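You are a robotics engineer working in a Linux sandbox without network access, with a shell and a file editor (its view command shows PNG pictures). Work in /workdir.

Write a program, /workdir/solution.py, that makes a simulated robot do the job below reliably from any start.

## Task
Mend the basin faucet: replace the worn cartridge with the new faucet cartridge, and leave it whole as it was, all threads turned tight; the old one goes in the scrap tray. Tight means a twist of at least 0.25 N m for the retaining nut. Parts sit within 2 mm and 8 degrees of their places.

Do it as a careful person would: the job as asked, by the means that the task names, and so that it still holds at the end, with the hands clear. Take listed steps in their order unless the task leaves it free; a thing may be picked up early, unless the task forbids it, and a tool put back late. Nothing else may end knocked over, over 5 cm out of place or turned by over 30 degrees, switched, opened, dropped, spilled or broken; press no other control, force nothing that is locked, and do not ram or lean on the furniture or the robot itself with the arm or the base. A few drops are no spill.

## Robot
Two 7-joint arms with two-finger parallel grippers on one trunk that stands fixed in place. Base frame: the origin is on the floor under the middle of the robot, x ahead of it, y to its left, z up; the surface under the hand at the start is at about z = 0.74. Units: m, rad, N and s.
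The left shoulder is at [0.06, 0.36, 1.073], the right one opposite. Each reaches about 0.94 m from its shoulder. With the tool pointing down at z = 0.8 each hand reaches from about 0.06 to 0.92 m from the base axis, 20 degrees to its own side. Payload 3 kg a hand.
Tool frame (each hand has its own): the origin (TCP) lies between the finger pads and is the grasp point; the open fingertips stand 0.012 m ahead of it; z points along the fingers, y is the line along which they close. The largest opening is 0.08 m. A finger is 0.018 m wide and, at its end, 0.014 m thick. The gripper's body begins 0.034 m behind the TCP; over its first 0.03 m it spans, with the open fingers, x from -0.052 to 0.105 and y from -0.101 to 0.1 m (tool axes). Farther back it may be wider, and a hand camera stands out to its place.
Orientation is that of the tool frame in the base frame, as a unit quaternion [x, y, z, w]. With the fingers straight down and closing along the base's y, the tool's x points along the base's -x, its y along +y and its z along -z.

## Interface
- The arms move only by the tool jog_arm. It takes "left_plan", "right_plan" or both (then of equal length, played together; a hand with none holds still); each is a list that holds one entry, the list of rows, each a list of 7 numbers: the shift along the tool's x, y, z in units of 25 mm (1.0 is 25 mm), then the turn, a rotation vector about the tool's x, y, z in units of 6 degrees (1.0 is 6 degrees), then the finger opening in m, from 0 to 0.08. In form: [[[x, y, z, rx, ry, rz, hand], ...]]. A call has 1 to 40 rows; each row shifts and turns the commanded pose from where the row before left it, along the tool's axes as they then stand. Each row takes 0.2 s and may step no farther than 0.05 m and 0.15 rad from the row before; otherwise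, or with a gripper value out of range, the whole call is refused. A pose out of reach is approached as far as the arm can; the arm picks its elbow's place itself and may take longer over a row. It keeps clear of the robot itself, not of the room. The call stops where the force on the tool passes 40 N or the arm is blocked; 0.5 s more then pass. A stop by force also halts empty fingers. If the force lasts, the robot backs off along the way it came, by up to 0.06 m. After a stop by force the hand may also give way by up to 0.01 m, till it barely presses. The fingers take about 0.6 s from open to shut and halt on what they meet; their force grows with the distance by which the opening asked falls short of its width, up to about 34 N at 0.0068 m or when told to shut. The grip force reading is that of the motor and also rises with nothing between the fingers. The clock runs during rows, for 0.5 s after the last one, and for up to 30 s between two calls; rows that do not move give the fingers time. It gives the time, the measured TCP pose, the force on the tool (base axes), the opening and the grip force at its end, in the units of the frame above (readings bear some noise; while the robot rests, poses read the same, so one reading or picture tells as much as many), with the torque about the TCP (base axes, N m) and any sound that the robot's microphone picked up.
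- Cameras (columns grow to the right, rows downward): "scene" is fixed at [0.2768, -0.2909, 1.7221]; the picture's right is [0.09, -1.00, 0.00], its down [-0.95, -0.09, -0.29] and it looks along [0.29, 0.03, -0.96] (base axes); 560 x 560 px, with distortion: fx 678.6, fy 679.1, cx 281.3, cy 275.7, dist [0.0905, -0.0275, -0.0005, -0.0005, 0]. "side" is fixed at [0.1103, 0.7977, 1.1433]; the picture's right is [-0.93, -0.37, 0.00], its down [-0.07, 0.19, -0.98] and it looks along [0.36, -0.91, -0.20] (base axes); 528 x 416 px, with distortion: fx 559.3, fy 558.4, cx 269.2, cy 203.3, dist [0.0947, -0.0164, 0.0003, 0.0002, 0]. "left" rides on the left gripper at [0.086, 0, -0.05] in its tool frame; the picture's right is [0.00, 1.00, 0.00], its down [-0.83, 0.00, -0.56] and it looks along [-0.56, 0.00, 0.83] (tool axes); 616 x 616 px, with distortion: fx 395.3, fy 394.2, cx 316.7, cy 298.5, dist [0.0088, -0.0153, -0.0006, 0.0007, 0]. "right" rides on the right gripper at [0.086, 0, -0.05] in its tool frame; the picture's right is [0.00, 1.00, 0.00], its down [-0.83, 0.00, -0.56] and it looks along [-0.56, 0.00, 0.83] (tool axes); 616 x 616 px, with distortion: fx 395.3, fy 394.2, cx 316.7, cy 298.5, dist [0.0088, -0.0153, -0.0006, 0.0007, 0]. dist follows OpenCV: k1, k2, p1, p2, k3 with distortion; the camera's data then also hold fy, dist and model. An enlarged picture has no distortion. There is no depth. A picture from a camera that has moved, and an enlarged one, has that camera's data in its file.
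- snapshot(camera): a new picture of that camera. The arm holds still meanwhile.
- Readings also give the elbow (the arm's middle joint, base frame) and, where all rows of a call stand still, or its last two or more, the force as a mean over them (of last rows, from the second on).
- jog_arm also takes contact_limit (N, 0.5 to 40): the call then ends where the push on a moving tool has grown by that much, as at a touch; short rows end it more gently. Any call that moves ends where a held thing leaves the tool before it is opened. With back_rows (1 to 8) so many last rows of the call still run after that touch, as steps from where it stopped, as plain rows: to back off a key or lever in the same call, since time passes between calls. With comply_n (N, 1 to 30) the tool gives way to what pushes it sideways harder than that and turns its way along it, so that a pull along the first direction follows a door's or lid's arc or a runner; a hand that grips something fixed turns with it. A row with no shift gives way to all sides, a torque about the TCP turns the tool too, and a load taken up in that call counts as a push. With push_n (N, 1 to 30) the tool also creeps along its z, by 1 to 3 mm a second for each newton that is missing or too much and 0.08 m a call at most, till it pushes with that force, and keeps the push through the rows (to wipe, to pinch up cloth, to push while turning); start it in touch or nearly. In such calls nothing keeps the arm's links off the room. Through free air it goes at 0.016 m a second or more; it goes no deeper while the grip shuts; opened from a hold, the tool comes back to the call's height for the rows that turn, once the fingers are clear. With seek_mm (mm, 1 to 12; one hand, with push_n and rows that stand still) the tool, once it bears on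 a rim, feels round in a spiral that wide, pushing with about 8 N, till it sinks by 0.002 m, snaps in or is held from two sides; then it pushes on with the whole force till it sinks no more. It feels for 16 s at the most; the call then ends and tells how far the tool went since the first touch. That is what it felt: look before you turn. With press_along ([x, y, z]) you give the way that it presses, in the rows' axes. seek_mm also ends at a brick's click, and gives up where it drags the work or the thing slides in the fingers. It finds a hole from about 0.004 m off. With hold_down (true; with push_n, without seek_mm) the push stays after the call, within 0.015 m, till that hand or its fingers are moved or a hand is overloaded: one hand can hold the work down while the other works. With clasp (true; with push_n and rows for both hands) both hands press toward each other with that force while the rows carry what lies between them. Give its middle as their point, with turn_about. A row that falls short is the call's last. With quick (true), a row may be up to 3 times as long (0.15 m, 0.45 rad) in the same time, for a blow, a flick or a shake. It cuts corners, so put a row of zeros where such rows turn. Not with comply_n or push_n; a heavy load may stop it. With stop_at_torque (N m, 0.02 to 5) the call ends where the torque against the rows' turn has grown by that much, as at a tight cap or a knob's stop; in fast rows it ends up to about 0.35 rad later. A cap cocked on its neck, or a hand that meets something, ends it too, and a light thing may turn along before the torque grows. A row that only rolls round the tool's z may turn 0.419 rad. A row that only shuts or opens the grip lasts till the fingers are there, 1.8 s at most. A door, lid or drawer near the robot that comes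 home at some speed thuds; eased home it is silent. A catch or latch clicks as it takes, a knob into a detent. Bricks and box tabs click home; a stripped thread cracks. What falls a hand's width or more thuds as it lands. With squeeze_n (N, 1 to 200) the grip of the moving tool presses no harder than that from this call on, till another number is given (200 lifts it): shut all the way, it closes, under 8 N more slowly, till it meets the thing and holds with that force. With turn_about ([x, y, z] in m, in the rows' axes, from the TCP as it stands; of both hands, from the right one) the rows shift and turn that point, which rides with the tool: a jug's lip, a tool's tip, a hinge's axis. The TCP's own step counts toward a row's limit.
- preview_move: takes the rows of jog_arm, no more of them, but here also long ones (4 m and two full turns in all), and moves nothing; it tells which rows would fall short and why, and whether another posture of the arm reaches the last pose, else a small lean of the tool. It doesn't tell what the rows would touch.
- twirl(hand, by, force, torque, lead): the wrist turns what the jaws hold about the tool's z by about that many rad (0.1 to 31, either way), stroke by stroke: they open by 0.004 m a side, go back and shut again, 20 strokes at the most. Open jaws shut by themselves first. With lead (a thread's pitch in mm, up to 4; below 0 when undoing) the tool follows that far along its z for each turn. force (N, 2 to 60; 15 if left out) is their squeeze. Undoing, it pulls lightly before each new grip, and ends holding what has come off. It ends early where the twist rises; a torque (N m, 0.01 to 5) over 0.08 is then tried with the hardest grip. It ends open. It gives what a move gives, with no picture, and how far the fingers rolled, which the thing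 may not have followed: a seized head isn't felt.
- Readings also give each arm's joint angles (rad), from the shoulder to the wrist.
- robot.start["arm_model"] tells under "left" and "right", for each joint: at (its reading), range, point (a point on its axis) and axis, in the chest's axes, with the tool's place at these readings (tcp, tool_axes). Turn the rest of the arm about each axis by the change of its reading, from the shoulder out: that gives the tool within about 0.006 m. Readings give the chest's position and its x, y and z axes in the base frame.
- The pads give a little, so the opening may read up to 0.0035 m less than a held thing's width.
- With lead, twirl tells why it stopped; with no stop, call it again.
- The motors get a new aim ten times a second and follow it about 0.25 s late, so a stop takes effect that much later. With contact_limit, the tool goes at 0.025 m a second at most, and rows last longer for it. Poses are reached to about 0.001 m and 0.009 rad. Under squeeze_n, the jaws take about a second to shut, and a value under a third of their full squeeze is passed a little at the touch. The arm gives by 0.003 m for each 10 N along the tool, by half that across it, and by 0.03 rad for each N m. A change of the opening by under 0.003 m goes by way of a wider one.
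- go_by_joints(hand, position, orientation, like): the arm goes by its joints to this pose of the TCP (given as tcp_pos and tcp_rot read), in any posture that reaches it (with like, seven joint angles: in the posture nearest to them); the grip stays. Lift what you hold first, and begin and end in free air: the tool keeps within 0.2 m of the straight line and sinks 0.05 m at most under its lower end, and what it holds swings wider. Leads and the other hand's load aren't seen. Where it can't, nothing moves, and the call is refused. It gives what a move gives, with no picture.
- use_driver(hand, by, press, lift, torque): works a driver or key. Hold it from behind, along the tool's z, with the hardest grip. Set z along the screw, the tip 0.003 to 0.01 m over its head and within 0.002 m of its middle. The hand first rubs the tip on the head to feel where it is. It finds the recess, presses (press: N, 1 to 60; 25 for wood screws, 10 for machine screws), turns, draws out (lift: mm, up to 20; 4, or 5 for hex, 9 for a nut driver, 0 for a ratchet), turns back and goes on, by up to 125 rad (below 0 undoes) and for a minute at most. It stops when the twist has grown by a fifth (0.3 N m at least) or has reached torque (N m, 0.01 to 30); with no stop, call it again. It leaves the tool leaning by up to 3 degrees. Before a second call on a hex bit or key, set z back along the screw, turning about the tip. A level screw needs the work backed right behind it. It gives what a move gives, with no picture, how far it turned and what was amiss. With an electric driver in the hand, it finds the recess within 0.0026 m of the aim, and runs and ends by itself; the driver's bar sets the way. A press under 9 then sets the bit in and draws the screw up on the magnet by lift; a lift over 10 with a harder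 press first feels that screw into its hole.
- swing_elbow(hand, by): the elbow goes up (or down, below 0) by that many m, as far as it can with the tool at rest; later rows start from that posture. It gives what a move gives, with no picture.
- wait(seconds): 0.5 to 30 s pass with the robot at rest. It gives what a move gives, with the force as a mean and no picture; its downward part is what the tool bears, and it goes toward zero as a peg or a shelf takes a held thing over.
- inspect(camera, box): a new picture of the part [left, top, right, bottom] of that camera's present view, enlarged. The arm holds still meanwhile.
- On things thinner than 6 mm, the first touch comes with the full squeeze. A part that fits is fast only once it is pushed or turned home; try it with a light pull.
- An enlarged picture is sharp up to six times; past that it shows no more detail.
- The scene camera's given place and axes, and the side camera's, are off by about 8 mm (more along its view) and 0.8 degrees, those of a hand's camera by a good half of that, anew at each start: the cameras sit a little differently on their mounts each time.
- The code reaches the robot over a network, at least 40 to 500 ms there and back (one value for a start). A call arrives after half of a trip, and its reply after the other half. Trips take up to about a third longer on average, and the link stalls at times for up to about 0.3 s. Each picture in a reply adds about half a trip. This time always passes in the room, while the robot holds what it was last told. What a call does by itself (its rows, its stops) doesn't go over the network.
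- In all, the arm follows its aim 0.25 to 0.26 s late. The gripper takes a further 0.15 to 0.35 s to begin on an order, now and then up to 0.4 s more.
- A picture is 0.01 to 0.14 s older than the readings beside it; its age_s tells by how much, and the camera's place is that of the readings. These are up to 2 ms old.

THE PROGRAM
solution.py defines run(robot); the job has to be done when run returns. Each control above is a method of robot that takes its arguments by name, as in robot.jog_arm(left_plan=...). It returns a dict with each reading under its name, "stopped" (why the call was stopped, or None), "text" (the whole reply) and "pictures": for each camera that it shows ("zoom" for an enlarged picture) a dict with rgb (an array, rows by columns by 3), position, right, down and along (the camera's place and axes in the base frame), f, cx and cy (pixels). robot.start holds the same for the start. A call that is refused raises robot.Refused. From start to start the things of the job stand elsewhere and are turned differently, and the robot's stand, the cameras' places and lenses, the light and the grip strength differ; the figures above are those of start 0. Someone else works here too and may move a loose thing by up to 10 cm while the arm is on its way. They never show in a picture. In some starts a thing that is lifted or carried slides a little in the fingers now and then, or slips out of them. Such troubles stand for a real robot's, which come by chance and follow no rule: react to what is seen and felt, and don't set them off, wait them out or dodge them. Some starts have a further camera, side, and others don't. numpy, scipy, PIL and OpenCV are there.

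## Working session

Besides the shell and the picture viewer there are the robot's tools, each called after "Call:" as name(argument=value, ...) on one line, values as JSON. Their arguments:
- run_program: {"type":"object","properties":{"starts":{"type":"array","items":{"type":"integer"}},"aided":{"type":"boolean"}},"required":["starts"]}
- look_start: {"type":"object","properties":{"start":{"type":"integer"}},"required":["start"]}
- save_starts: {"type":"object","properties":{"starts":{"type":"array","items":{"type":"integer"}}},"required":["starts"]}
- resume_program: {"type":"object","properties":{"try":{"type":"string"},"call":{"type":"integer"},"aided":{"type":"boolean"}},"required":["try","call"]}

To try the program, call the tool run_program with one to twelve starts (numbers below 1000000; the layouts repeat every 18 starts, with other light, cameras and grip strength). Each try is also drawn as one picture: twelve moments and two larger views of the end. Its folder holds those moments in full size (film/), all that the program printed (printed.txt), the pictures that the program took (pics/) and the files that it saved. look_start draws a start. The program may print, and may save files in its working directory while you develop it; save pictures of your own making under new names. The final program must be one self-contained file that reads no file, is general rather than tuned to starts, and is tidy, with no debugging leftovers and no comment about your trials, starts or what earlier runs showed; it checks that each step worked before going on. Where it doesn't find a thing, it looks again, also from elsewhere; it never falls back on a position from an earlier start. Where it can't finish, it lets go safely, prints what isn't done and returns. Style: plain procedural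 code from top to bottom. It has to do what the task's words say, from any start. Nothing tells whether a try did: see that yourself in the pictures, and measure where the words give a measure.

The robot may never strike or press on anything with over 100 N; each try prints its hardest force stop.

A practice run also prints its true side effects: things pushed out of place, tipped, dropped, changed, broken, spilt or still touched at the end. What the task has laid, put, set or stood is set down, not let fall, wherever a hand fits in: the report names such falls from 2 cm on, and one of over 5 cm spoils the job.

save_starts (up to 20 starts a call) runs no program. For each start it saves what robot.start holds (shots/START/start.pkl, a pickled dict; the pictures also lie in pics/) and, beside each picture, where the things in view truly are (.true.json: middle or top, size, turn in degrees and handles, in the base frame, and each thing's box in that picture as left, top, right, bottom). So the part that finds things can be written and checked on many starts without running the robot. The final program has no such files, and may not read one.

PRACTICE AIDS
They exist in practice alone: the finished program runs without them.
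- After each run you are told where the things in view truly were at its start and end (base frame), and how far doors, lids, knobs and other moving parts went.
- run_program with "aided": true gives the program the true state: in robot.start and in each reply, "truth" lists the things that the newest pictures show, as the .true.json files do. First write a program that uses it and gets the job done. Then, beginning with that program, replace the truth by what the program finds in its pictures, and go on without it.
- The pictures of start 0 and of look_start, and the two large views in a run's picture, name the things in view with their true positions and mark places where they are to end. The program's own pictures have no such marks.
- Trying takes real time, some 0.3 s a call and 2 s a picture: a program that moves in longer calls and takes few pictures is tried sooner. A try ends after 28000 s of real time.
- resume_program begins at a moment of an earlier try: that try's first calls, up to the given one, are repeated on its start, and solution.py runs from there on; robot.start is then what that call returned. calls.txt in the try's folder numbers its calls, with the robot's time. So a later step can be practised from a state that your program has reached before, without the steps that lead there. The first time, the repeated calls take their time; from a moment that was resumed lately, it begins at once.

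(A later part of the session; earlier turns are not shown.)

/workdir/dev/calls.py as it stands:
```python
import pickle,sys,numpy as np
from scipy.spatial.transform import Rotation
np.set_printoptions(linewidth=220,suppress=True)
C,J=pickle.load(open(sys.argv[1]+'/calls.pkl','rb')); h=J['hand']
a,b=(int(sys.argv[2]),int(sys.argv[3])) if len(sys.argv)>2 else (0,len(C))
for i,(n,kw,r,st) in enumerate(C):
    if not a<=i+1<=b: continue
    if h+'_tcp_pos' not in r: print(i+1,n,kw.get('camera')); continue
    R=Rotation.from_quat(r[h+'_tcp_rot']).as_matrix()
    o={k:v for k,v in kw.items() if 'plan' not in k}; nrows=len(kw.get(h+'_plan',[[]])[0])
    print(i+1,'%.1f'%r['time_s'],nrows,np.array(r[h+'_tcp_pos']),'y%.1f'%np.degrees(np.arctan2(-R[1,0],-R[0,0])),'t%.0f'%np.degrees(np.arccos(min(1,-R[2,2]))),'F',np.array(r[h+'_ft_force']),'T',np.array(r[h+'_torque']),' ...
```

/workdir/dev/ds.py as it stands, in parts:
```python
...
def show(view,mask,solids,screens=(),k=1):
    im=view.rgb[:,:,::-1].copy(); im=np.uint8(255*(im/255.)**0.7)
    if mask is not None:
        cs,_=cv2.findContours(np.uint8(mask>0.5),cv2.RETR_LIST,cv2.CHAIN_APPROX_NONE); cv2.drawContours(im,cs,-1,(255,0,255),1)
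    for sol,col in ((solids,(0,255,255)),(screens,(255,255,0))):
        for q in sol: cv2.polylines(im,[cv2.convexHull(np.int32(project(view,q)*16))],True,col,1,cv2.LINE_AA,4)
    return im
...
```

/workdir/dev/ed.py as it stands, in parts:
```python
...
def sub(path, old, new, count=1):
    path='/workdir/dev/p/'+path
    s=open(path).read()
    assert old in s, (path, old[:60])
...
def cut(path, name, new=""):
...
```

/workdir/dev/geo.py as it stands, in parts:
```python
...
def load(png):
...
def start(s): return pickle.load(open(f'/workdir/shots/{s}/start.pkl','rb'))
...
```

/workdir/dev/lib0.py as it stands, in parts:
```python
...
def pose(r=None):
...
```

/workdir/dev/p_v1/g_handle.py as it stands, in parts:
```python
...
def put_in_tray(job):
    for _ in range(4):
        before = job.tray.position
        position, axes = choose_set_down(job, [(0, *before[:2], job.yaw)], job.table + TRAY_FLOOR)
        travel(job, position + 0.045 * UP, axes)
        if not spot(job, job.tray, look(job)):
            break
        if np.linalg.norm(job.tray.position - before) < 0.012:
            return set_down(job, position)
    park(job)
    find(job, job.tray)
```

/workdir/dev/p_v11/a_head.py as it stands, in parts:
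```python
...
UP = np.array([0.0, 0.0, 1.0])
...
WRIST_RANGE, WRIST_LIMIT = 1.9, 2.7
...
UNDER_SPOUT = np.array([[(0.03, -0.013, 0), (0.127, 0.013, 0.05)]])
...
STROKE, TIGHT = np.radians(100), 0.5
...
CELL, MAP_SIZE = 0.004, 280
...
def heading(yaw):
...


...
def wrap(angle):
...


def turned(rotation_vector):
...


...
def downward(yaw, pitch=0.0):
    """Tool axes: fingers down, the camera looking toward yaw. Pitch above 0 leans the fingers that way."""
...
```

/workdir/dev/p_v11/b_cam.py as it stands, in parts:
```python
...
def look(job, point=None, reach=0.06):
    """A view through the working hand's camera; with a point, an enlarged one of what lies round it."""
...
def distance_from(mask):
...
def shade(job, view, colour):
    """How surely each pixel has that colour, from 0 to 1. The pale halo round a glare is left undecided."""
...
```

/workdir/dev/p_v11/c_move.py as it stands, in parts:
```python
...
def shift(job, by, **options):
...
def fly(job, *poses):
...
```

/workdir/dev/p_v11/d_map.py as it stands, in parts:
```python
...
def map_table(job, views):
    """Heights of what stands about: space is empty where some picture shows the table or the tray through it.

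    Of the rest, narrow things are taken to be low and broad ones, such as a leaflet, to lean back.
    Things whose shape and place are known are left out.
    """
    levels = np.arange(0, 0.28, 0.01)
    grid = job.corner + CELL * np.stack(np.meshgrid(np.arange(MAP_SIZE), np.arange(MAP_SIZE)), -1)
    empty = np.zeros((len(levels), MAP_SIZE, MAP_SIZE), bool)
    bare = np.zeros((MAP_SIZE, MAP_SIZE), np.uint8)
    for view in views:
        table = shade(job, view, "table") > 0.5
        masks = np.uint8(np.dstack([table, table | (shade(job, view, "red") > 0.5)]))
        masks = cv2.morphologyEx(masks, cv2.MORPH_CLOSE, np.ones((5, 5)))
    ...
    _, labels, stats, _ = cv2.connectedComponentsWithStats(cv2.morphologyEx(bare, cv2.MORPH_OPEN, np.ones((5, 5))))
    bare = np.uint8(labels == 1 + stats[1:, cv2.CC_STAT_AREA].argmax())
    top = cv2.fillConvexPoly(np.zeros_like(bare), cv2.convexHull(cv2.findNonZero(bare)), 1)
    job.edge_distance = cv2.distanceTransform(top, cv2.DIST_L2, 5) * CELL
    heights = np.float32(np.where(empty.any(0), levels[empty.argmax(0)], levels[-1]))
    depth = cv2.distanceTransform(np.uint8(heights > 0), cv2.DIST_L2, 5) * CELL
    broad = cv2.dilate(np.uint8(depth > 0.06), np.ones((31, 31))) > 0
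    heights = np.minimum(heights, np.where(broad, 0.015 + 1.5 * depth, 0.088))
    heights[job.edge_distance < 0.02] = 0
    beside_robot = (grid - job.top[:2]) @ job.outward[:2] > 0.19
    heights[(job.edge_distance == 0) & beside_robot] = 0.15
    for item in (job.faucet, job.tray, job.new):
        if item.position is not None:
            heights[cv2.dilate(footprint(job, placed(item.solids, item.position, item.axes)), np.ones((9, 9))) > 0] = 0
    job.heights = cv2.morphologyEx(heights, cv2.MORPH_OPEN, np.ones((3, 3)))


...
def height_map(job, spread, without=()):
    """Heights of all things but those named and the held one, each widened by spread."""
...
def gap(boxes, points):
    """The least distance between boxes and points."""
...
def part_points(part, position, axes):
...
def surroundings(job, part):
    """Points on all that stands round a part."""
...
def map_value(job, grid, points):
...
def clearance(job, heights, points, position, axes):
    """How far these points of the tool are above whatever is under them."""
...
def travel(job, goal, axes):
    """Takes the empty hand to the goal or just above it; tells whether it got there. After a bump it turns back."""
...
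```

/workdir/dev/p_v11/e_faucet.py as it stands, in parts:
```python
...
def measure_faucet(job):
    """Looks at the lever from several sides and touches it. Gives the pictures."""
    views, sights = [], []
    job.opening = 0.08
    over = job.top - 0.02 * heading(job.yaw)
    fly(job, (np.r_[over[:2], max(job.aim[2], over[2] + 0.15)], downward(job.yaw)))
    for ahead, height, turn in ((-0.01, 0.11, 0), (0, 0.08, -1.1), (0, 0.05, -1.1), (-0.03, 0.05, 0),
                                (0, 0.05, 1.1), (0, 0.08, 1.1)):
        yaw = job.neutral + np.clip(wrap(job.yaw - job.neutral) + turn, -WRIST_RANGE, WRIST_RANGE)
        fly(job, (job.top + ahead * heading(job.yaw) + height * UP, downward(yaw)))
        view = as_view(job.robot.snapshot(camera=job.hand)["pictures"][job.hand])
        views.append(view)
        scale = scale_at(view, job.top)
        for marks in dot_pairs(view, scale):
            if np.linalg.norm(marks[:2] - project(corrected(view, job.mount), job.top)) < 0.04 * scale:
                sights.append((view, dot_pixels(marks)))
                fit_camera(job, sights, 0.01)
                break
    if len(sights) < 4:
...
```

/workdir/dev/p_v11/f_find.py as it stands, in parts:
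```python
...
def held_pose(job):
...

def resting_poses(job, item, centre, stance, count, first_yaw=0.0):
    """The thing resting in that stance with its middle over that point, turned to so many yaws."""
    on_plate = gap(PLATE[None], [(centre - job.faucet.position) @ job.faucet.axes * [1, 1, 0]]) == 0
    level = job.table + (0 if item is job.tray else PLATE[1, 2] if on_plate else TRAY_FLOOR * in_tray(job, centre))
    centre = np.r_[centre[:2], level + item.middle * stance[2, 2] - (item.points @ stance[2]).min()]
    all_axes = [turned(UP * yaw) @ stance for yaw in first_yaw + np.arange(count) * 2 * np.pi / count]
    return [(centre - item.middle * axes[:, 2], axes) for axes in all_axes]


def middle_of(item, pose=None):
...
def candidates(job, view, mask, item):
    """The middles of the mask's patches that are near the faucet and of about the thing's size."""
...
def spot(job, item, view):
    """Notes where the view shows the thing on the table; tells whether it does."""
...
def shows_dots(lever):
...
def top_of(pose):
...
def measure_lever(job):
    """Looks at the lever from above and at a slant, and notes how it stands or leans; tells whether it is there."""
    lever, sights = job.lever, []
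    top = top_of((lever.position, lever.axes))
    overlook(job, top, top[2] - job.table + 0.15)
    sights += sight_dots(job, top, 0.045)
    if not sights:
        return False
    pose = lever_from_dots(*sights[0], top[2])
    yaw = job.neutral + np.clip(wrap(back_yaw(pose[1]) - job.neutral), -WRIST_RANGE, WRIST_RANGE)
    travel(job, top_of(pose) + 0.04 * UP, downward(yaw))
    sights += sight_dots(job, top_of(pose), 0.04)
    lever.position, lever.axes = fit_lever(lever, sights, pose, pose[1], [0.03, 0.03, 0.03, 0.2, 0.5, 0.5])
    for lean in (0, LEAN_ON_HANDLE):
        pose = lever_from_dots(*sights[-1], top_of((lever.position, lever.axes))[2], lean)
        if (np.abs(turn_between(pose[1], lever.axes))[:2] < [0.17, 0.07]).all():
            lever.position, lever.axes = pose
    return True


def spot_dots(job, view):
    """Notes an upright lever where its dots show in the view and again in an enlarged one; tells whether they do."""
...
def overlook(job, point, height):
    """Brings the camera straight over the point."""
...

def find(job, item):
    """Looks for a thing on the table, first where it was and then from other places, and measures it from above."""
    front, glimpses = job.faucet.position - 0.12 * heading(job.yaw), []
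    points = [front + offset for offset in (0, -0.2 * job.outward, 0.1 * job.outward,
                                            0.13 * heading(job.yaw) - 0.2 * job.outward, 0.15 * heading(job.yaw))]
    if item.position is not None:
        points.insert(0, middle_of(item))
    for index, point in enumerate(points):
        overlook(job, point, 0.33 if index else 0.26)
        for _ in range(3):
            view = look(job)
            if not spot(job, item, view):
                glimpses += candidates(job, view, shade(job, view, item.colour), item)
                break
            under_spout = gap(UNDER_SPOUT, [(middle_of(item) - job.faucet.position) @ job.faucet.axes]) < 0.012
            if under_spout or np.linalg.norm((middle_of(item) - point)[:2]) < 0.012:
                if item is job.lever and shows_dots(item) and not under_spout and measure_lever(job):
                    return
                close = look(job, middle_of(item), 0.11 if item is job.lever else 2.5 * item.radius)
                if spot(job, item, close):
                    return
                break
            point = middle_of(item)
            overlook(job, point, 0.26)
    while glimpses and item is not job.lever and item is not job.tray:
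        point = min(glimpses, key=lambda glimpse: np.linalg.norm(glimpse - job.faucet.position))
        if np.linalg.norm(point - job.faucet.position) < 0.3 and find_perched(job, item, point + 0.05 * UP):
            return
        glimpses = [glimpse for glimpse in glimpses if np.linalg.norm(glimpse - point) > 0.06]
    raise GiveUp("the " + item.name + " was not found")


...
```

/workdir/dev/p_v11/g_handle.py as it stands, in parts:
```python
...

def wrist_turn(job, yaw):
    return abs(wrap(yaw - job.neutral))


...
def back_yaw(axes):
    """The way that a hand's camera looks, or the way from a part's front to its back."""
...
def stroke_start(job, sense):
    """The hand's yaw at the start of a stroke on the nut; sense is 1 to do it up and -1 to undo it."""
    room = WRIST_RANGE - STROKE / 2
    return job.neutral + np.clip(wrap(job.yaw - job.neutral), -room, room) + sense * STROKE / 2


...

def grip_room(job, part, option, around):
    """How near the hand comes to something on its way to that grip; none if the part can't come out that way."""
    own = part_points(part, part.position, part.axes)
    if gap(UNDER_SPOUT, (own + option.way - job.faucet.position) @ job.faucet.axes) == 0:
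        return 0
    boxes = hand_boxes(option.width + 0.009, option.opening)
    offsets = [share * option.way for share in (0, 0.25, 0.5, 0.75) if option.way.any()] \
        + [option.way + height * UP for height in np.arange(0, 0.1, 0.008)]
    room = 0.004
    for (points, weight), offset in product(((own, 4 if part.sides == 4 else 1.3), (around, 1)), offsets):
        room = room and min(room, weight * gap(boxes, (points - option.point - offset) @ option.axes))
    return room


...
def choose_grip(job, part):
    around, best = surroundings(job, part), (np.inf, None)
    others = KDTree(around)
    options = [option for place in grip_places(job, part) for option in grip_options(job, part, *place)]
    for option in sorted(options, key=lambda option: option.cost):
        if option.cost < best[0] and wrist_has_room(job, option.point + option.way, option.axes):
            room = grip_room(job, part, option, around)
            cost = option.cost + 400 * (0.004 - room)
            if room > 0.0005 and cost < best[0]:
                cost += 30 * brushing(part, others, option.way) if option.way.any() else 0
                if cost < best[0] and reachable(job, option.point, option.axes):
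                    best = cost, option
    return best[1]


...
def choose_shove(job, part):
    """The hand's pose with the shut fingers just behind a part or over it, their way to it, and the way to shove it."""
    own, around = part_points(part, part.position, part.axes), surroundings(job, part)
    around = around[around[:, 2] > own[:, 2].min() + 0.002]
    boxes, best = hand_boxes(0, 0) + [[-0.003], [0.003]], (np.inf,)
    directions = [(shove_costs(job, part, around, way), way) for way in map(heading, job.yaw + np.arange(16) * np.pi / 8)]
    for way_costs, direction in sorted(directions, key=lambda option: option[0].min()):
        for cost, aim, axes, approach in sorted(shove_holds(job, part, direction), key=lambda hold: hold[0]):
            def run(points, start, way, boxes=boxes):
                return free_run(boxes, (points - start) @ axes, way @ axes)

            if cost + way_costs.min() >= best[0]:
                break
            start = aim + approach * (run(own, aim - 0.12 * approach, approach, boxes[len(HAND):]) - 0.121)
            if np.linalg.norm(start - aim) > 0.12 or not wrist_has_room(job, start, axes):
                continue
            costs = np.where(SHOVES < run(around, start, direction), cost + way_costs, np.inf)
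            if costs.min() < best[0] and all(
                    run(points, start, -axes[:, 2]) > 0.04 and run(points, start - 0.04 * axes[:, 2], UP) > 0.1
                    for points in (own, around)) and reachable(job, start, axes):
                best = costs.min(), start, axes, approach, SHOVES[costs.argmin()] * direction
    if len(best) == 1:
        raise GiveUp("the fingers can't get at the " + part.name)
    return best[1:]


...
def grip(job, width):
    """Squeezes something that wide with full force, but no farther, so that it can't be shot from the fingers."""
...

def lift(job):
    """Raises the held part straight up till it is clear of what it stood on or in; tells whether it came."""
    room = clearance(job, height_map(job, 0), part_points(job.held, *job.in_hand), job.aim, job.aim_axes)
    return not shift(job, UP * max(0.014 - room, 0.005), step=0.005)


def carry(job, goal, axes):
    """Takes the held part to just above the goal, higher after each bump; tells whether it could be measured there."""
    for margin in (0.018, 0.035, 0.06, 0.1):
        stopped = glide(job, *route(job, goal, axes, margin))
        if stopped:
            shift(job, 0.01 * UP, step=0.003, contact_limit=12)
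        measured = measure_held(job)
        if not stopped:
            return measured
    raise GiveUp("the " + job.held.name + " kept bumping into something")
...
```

```bash
cd /workdir && python dev/calls.py runs/064_start390 275 279 | cut -c1-120; python dev/calls.py runs/059_start370 141 147 | cut -c1-120;  python dev/calls.py runs/057_start356 49 53 | cut -c1-120; python dev/calls.py runs/057_start351 50 54 | cut -c1-120; python dev/calls.py runs/057_start355 446 450 | cut -c1-120; cat > /tmp/t.py <<'E'
import glob,pickle
exec(''.join(open(f).read() for f in sorted(glob.glob('dev/p/[a-y]_*.py'))))
np.set_printoptions(linewidth=220,suppress=True,precision=3)
for run in ('064_start390','057_start356'):
    C,J=pickle.load(open('runs/%s/calls.pkl'%run,'rb')); job=SimpleNamespace(**J)
    t=[t for c in C for t in c[2].get('truth') or [] if t['name']=='leaflet'][0]; print({k:v for k,v in t.items() if k in('centre','size','yaw','tilt')})
    xs=np.arange(0.6,0.92,0.02)
    print('     ',xs)
    for y in t['centre'][1]+np.array([-0.2,-0.1,0,0.1,0.2]): print('%.2f'%y,map_value(job,job.heights,np.c_[xs,xs*0+y]).round(2))
E
python /tmp/t.py
```

```text
275 656.4 14 [ 0.5058 -0.2518  0.9237] y55.8 t20 F [ 0.4 -0.2  0. ] T [-0.04  0.03  0.01] w 0.0798 E [ 0.17 -0.33  1.38]
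276 snapshot right
277 662.4 14 [ 0.7566 -0.1497  0.9237] y21.5 t20 F [-0.7  0.  -0.8] T [-0.01  0.01  0.02] w 0.0798 E [ 0.37 -0.27  1.12]
278 snapshot right
279 663.9 16 [ 0.7541 -0.1496  0.9486] y21.6 t20 F [0.  0.7 0.3] T [0.01 0.   0.04] w 0.0798 E [ 0.37 -0.27  1.13]  
141 274.4 18 [ 0.6184 -0.2236  0.7963] y78.5 t29 F [-0.9  1.3  0.4] T [-0.03 -0.02 -0.01] w 0.057 E [ 0.3  -0.28  1.28] 
142 snapshot right
143 275.6 1 [ 0.6184 -0.2237  0.7961] y78.5 t28 F [-0.4 -0.3  0.8] T [ 0.01 -0.03 -0.03] w 0.057 E [ 0.3  -0.28  1.28]  
144 278.1 9 [ 0.6184 -0.2239  0.7613] y79.0 t29 F [-1.8  0.9  0.9] T [-0.02 -0.08  0.  ] w 0.057 E [ 0.32 -0.28  1.25] {
145 279.4 1 [ 0.6191 -0.2229  0.7613] y79.0 t28 F [0.3 1.1 0.5] T [0.   0.03 0.01] w 0.0341 E [ 0.32 -0.28  1.25]  
146 snapshot right
147 281.0 3 [ 0.6189 -0.2237  0.7747] y79.0 t29 F [ 0.2  0.6 -1.9] T [-0.02 -0.01 -0.02] w 0.0341 E [ 0.31 -0.28  1.27] 
49 78.5 12 [ 0.5634 -0.2567  0.9254] y15.6 t20 F [0.9 0.8 0.1] T [-0.01  0.02 -0.01] w 0.0796 E [ 0.23 -0.35  1.35]  
50 snapshot right
51 83.9 0 [ 0.5631 -0.2561  0.9246] y15.6 t20 F [-0.3  0.2  0.8] T [-0.03  0.    0.01] w 0.0796 E [ 0.22 -0.3   1.35] {'
52 86.8 13 [ 0.7535 -0.1446  0.9296] y15.7 t20 F [-0.3 -0.4  0. ] T [ 0.02  0.   -0.02] w 0.0796 E [ 0.37 -0.26  1.12]  
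53 snapshot right
50 75.0 9 [ 0.5543 -0.3127  0.9239] y16.3 t20 F [ 0.1 -0.5 -0.2] T [-0.03  0.01 -0.01] w 0.0797 E [ 0.21 -0.35  1.36]  
51 snapshot right
52 78.1 0 [ 0.5544 -0.3137  0.9236] y16.4 t20 F [-0.6 -0.2  0.1] T [ 0.04 -0.01  0.01] w 0.0797 E [ 0.21 -0.31  1.36] {'
53 80.8 14 [ 0.7649 -0.1762  0.923 ] y16.8 t20 F [-2.4  0.9  3.2] T [-0.06 -0.3   0.1 ] w 0.0797 E [ 0.37 -0.27  1.11]  
54 snapshot right
446 854.7 10 [ 0.6204 -0.3729  0.924 ] y-4.8 t20 F [ 0.  -0.2  0.8] T [ 0.   -0.03  0.  ] w 0.0799 E [ 0.26 -0.38  1.33]
447 snapshot right
448 862.0 0 [ 0.6209 -0.3725  0.9237] y-4.7 t20 F [ 1.2 -0.3  0.1] T [0.   0.03 0.  ] w 0.0799 E [ 0.26 -0.34  1.33] {'h
449 865.9 19 [ 0.78   -0.4489  0.9454] y-16.8 t20 F [-0.3  0.2 -0.4] T [ 0.   -0.04 -0.02] w 0.0799 E [ 0.38 -0.4   1.12
450 snapshot right
{'centre': [0.764, -0.368, 0.873], 'size': [0.42, 0.193, 0.265], 'yaw': -88.0, 'tilt': 0}
      [0.6  0.62 0.64 0.66 0.68 0.7  0.72 0.74 0.76 0.78 0.8  0.82 0.84 0.86 0.88 0.9  0.92]
-0.57 [0.   0.   0.   0.   0.02 0.05 0.07 0.08 0.09 0.1  0.13 0.15 0.17 0.19 0.   0.15 0.15]
-0.47 [0.   0.05 0.03 0.01 0.03 0.06 0.09 0.12 0.15 0.18 0.21 0.24 0.27 0.28 0.   0.   0.  ]
-0.37 [0.   0.   0.   0.   0.03 0.06 0.09 0.12 0.15 0.18 0.21 0.24 0.27 0.28 0.   0.   0.  ]
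-0.27 [0.   0.   0.   0.   0.04 0.07 0.1  0.13 0.16 0.18 0.18 0.18 0.17 0.16 0.   0.   0.  ]
-0.17 [0.   0.   0.   0.   0.03 0.03 0.03 0.03 0.03 0.03 0.03 0.03 0.01 0.   0.   0.   0.  ]
{'centre': [0.769, -0.346, 0.873], 'size': [0.42, 0.193, 0.265], 'yaw': -88.0, 'tilt': 0}
      [0.6  0.62 0.64 0.66 0.68 0.7  0.72 0.74 0.76 0.78 0.8  0.82 0.84 0.86 0.88 0.9  0.92]
-0.55 [0.   0.   0.   0.   0.   0.04 0.06 0.07 0.09 0.11 0.12 0.14 0.15 0.17 0.   0.15 0.15]
-0.45 [0.   0.05 0.03 0.01 0.02 0.05 0.08 0.11 0.14 0.17 0.2  0.23 0.26 0.28 0.   0.   0.  ]
-0.35 [0.   0.   0.   0.   0.02 0.05 0.08 0.11 0.14 0.17 0.2  0.23 0.26 0.28 0.   0.   0.  ]
-0.25 [0.   0.   0.   0.   0.03 0.06 0.09 0.12 0.15 0.18 0.18 0.18 0.18 0.18 0.   0.   0.  ]
-0.15 [0.   0.   0.   0.   0.03 0.03 0.03 0.03 0.03 0.03 0.03 0.03 0.04 0.03 0.   0.   0.  ]
```

```bash
cd /workdir && python - <<'E'
exec(open('dev/ed.py').read())
sub('d_map.py','''    Of the rest, narrow things are taken to be low and broad ones, such as a leaflet, to lean back.
    Things whose shape and place are known are left out.
''','''    Of the rest, narrow things are taken to be low. Broad ones, such as a leaflet, are taken to lean back and to be
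    as tall at their sides as in the middle. Things whose shape and place are known are left out.
''')
sub('d_map.py','''    heights[job.edge_distance < 0.02] = 0
''','''    tall = heights * (heights > 0.09) * ((grid - job.top[:2]) @ heading(job.yaw)[:2] > 0.12)
    beside = np.max([map_value(job, tall, grid + way * job.outward[:2]) for way in np.linspace(-0.14, 0.14, 15)], axis=0)
    heights = np.maximum(heights, beside * (distance_from(broad) < 0.02 / CELL))
    heights[job.edge_distance < 0.02] = 0
''')
sub('f_find.py','''def resting_poses(''','''def under_spout(job, points, within=0.0):
    return gap(UNDER_SPOUT, (points - job.faucet.position) @ job.faucet.axes) <= within


def resting_poses(''')
sub('f_find.py','''    yaw = job.neutral + np.clip(wrap(back_yaw(pose[1]) - job.neutral), -WRIST_RANGE, WRIST_RANGE)
    travel(job, top_of(pose) + 0.04 * UP, downward(yaw))
''','''    travel(job, top_of(pose) + 0.04 * UP, downward(nearest_wrist_yaw(job, back_yaw(pose[1]))))
''')
sub('e_faucet.py','''        yaw = job.neutral + np.clip(wrap(job.yaw - job.neutral) + turn, -WRIST_RANGE, WRIST_RANGE)
        fly(job, (job.top + ahead * heading(job.yaw) + height * UP, downward(yaw)))
''','''        fly(job, (job.top + ahead * heading(job.yaw) + height * UP, downward(nearest_wrist_yaw(job, job.yaw + turn))))
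''')
sub('g_handle.py','''    room = WRIST_RANGE - STROKE / 2
    return job.neutral + np.clip(wrap(job.yaw - job.neutral), -room, room) + sense * STROKE / 2
''','''    return nearest_wrist_yaw(job, job.yaw, WRIST_RANGE - STROKE / 2) + sense * STROKE / 2
''')
sub('g_handle.py','''def wrist_turn(''','''def nearest_wrist_yaw(job, yaw, room=WRIST_RANGE):
    return job.neutral + np.clip(wrap(yaw - job.neutral), -room, room)


def wrist_turn(''')
s=open('dev/p/f_find.py').read()
a=s.index('        for _ in range(3):\n            view = look(job)\n            if not spot(job, item, view):'); b=s.index('    while glimpses and')
s=s[:a]+'''        for _ in range(4):
            view = look(job)
            if not spot(job, item, view):
                glimpses += candidates(job, view, shade(job, view, item.colour), item)
                break
            centred, point = np.linalg.norm((middle_of(item) - point)[:2]) < 0.012, middle_of(item)
            if (centred or under_spout(job, point, 0.012)) and measure_loose(job, item):
                return
            overlook(job, point, 0.26)
        if index == 1 and item is job.lever and peek_under_spout(job):
            return
'''+s[b:]
s=s.replace('''def find(job, item):''','''def peek_under_spout(job):
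    """Looks from both sides for the dots of a lever under the spout; tells whether they show."""
    point = job.faucet.position + job.faucet.axes @ UNDER_SPOUT[0].mean(0)
    for side in (-1, 1):
        yaw = nearest_wrist_yaw(job, job.yaw + side * np.pi / 2)
        travel(job, point - 0.05 * heading(yaw) + 0.1 * UP, downward(yaw))
        if spot_dots(job, look(job)):
            return True
    return False


def measure_loose(job, item):
    """Measures a thing that has just been spotted on the table; tells whether it is there."""
    middle = middle_of(item)
    covered = under_spout(job, middle, 0.012)
    if item is job.lever and shows_dots(item):
        return covered or measure_lever(job)
    close = look(job, middle, 0.11 if item is job.lever else 2.5 * item.radius)
    there = spot(job, item, close) and np.linalg.norm((middle_of(item) - middle)[:2]) < 0.02
    return (item is job.lever and covered and peek_under_spout(job)) or there


def find(job, item):''')
open('dev/p/f_find.py','w').write(s)
sub('g_handle.py','''    """How near the hand comes to something on its way to that grip; none if the part can't come out that way."""
    own = part_points(part, part.position, part.axes)
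    if gap(UNDER_SPOUT, (own + option.way - job.faucet.position) @ job.faucet.axes) == 0:
        return 0
''','''    """How near the hand comes to the part or to something else on its way to that grip."""
''')
sub('g_handle.py','def grip_room(job, part, option, around):','def grip_room(part, option, own, around):')
sub('g_handle.py','''    around, best = surroundings(job, part), (np.inf, None)
    others = KDTree(around)
''','''    own, around = part_points(part, part.position, part.axes), surroundings(job, part)
    others, best = KDTree(around), (np.inf, None)
''')
sub('g_handle.py','''            room = grip_room(job, part, option, around)
            cost = option.cost + 400 * (0.004 - room)
''','''            room = grip_room(part, option, own, around)
            cost = option.cost + 400 * (0.004 - room) + 0.8 * under_spout(job, own + option.way)
''')
cut('g_handle.py','lift','''
def lift(job):
    """Raises the held part till it is clear of what it stood on or in; tells whether it came.

    From under the spout it is first drawn out to the side.
    """
    own = part_points(job.held, *held_pose(job))
    if under_spout(job, own):
        side = job.outward * np.sign((own.mean(0) - job.faucet.position) @ job.outward)
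        reach = 0.018 - ((own - job.faucet.position) @ side).min()
        if shift(job, reach * side + 0.002 * UP, step=0.004, contact_limit=12):
            return False
    room = clearance(job, height_map(job, 0), part_points(job.held, *job.in_hand), job.aim, job.aim_axes)
    return not shift(job, UP * max(0.014 - room, 0.005), step=0.005)
''')
E
cat > dev/t_spout.py <<'E'
import glob,pickle,sys,time
exec(''.join(open(f).read() for f in sorted(glob.glob('dev/p/[a-y]_*.py'))))
S=pickle.load(open('shots/0/start.pkl','rb'))
reachable=wrist_has_room
pitch=lambda a: np.degrees(np.arcsin(a[:, 2] @ heading(back_yaw(a))))
for run in sys.argv[1:]:
    C,J=pickle.load(open('runs/%s/calls.pkl'%run,'rb')); job=SimpleNamespace(**J); job.robot=SimpleNamespace(start=S); job.held=None
    for x,y in ((70,0),(72,-15),(100,10)):
        out=[]
        for yaw in (-75,-45,-20,0,20,45,75):
            job.failed_grips,job.failed_shoves,job.tried_places=[],[],[]
            L=job.lever; L.position=job.faucet.position+job.faucet.axes@np.array([x,y,0])/1000; L.axes=turned(UP*np.radians(yaw))@job.faucet.axes
            g=choose_grip(job,L)
            if g: out.append('%d:G w%.0f p%.0f %s'%(yaw,g.width*1000,pitch(g.axes),'way'*int(g.way.any())))
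            else:
                try:
                    r=choose_shove(job,L); out.append('%d:S%s %s'%(yaw,'top'*int(r[2][2]!=0),((r[3]@job.faucet.axes)[:2]*1000).round()))
                except GiveUp: out.append('%d:NONE'%yaw)
        print(run[-3:],x,y,' | '.join(out))
E
time python dev/t_spout.py 064_start390 064_start389
```

```text
390 70 0 -75:G w21 p17 way | -45:G w21 p23 way | -20:G w21 p34  | 0:S [ 0. 20.] | 20:S [ 0. 20.] | 45:G w21 p23  | 75:G w21 p-17 way
390 72 -15 -75:G w21 p-17 way | -45:G w21 p17 way | -20:G w21 p17 way | 0:S [ 0. 20.] | 20:S [ 0. 20.] | 45:G w21 p-17 way | 75:G w21 p-17 way
390 100 10 -75:G w21 p-23 way | -45:G w21 p23 way | -20:G w21 p17  | 0:S [-20.  -0.] | 20:G w21 p17  | 45:G w21 p11  | 75:G w21 p-17 way
389 70 0 -75:G w21 p17 way | -45:G w21 p23 way | -20:G w21 p34 way | 0:G w21 p34 way | 20:G w21 p34 way | 45:G w21 p23  | 75:G w21 p17 way
389 72 -15 -75:G w21 p-17 way | -45:G w21 p17 way | -20:G w21 p23 way | 0:G w21 p34 way | 20:G w21 p34  | 45:G w21 p-17 way | 75:G w21 p-17 way
389 100 10 -75:G w21 p-23 way | -45:G w21 p23 way | -20:G w21 p23 way | 0:G w21 p17 way | 20:G w21 p17 way | 45:G w21 p11  | 75:G w21 p-17 way
real	7m1.862s
user	6m22.674s
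sys	0m38.058s
```

```bash
cd /workdir; ls dev dev/p; wc -l dev/p/*; ls runs | tail -15; diff <(cat dev/p_v11/[a-y]_*.py) <(cat dev/p/[a-y]_*.py) | head -300
```

```text
dev:
base.py
calls.py
cases.py
cy.sh
cyc.sh
drags.py
ds.py
e1.py
e2.py
e3.py
e4.py
e5.py
e6.py
e7.py
e8.py
ed.py
fake.py
geo.py
leaf.py
lg.sh
lib0.py
locked_048.py
locked_063.py
mapview.py
mk.sh
mk_lever.py
mkres.py
mont.py
mount0.npy
odd.sh
p
p_v1
p_v10
p_v11
p_v2
p_v3
p_v4
p_v5
p_v6
p_v7
p_v8
p_v9
per.sh
pics.py
seg.sh
sol_aided1.py
t_blob.py
t_brown.py
t_cal.py
t_col.py
t_dim.py
t_dots.py
t_face.py
t_glare.py
t_grip.py
t_hand.py
t_ik.py
t_lever.py
t_map.py
t_mask.py
t_one.py
t_opt.py
t_park.py
t_perch.py
t_shove.py
t_spot.py
t_spout.py
tr.py
unused.py
x_aided1.py
x_aidlib.py
x_drop.py
x_elbow.py
x_lever.py
x_nut.py
x_perch.py
x_pos.py
x_pos2.py
x_probe.py
x_seek.py
x_stick.py
x_tip.py
x_torture.py
z_dev.py

dev/p:
a_head.py
b_cam.py
c_move.py
d_map.py
e_faucet.py
f_find.py
g_handle.py
h_job.py
  147 dev/p/a_head.py
  171 dev/p/b_cam.py
  175 dev/p/c_move.py
  180 dev/p/d_map.py
  119 dev/p/e_faucet.py
  509 dev/p/f_find.py
  470 dev/p/g_handle.py
  204 dev/p/h_job.py
 1975 total
063_start383
063_start384
063_start385
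064_start386
064_start387
064_start388
064_start389
064_start390
064_start391
064_start392
064_start393
064_start394
064_start395
064_start396
064_start397
505,506c505,506
<     Of the rest, narrow things are taken to be low and broad ones, such as a leaflet, to lean back.
<     Things whose shape and place are known are left out.
---
>     Of the rest, narrow things are taken to be low. Broad ones, such as a leaflet, are taken to lean back and to be
>     as tall at their sides as in the middle. Things whose shape and place are known are left out.
530a531,533
>     tall = heights * (heights > 0.09) * ((grid - job.top[:2]) @ heading(job.yaw)[:2] > 0.12)
>     beside = np.max([map_value(job, tall, grid + way * job.outward[:2]) for way in np.linspace(-0.14, 0.14, 15)], axis=0)
>     heights = np.maximum(heights, beside * (distance_from(broad) < 0.02 / CELL))
740,741c743
<         yaw = job.neutral + np.clip(wrap(job.yaw - job.neutral) + turn, -WRIST_RANGE, WRIST_RANGE)
<         fly(job, (job.top + ahead * heading(job.yaw) + height * UP, downward(yaw)))
---
>         fly(job, (job.top + ahead * heading(job.yaw) + height * UP, downward(nearest_wrist_yaw(job, job.yaw + turn))))
968a971,974
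> def under_spout(job, points, within=0.0):
>     return gap(UNDER_SPOUT, (points - job.faucet.position) @ job.faucet.axes) <= within
> 
> 
1097,1098c1103
<     yaw = job.neutral + np.clip(wrap(back_yaw(pose[1]) - job.neutral), -WRIST_RANGE, WRIST_RANGE)
<     travel(job, top_of(pose) + 0.04 * UP, downward(yaw))
---
>     travel(job, top_of(pose) + 0.04 * UP, downward(nearest_wrist_yaw(job, back_yaw(pose[1]))))
1133a1139,1160
> def peek_under_spout(job):
>     """Looks from both sides for the dots of a lever under the spout; tells whether they show."""
>     point = job.faucet.position + job.faucet.axes @ UNDER_SPOUT[0].mean(0)
>     for side in (-1, 1):
>         yaw = nearest_wrist_yaw(job, job.yaw + side * np.pi / 2)
>         travel(job, point - 0.05 * heading(yaw) + 0.1 * UP, downward(yaw))
>         if spot_dots(job, look(job)):
>             return True
>     return False
> 
> 
> def measure_loose(job, item):
>     """Measures a thing that has just been spotted on the table; tells whether it is there."""
>     middle = middle_of(item)
>     covered = under_spout(job, middle, 0.012)
>     if item is job.lever and shows_dots(item):
>         return covered or measure_lever(job)
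>     close = look(job, middle, 0.11 if item is job.lever else 2.5 * item.radius)
>     there = spot(job, item, close) and np.linalg.norm((middle_of(item) - middle)[:2]) < 0.02
>     return (item is job.lever and covered and peek_under_spout(job)) or there
> 
> 
1143c1170
<         for _ in range(3):
---
>         for _ in range(4):
1148,1156c1175,1177
<             under_spout = gap(UNDER_SPOUT, [(middle_of(item) - job.faucet.position) @ job.faucet.axes]) < 0.012
<             if under_spout or np.linalg.norm((middle_of(item) - point)[:2]) < 0.012:
<                 if item is job.lever and shows_dots(item) and not under_spout and measure_lever(job):
<                     return
<                 close = look(job, middle_of(item), 0.11 if item is job.lever else 2.5 * item.radius)
<                 if spot(job, item, close):
<                     return
<                 break
<             point = middle_of(item)
---
>             centred, point = np.linalg.norm((middle_of(item) - point)[:2]) < 0.012, middle_of(item)
>             if (centred or under_spout(job, point, 0.012)) and measure_loose(job, item):
>                 return
1157a1179,1180
>         if index == 1 and item is job.lever and peek_under_spout(job):
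>             return
1286a1310,1313
> def nearest_wrist_yaw(job, yaw, room=WRIST_RANGE):
>     return job.neutral + np.clip(wrap(yaw - job.neutral), -room, room)
> 
> 
1302,1303c1329
<     room = WRIST_RANGE - STROKE / 2
<     return job.neutral + np.clip(wrap(job.yaw - job.neutral), -room, room) + sense * STROKE / 2
---
>     return nearest_wrist_yaw(job, job.yaw, WRIST_RANGE - STROKE / 2) + sense * STROKE / 2
1383,1387c1409,1410
< def grip_room(job, part, option, around):
<     """How near the hand comes to something on its way to that grip; none if the part can't come out that way."""
<     own = part_points(part, part.position, part.axes)
<     if gap(UNDER_SPOUT, (own + option.way - job.faucet.position) @ job.faucet.axes) == 0:
<         return 0
---
> def grip_room(part, option, own, around):
>     """How near the hand comes to the part or to something else on its way to that grip."""
1404,1405c1427,1428
<     around, best = surroundings(job, part), (np.inf, None)
<     others = KDTree(around)
---
>     own, around = part_points(part, part.position, part.axes), surroundings(job, part)
>     others, best = KDTree(around), (np.inf, None)
1409,1410c1432,1433
<             room = grip_room(job, part, option, around)
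<             cost = option.cost + 400 * (0.004 - room)
---
>             room = grip_room(part, option, own, around)
>             cost = option.cost + 400 * (0.004 - room) + 0.8 * under_spout(job, own + option.way)
1587c1610,1619
<     """Raises the held part straight up till it is clear of what it stood on or in; tells whether it came."""
---
>     """Raises the held part till it is clear of what it stood on or in; tells whether it came.
> 
>     From under the spout it is first drawn out to the side.
>     """
>     own = part_points(job.held, *held_pose(job))
>     if under_spout(job, own):
>         side = job.outward * np.sign((own.mean(0) - job.faucet.position) @ job.outward)
>         reach = 0.018 - ((own - job.faucet.position) @ side).min()
>         if shift(job, reach * side + 0.002 * UP, step=0.004, contact_limit=12):
>             return False
```

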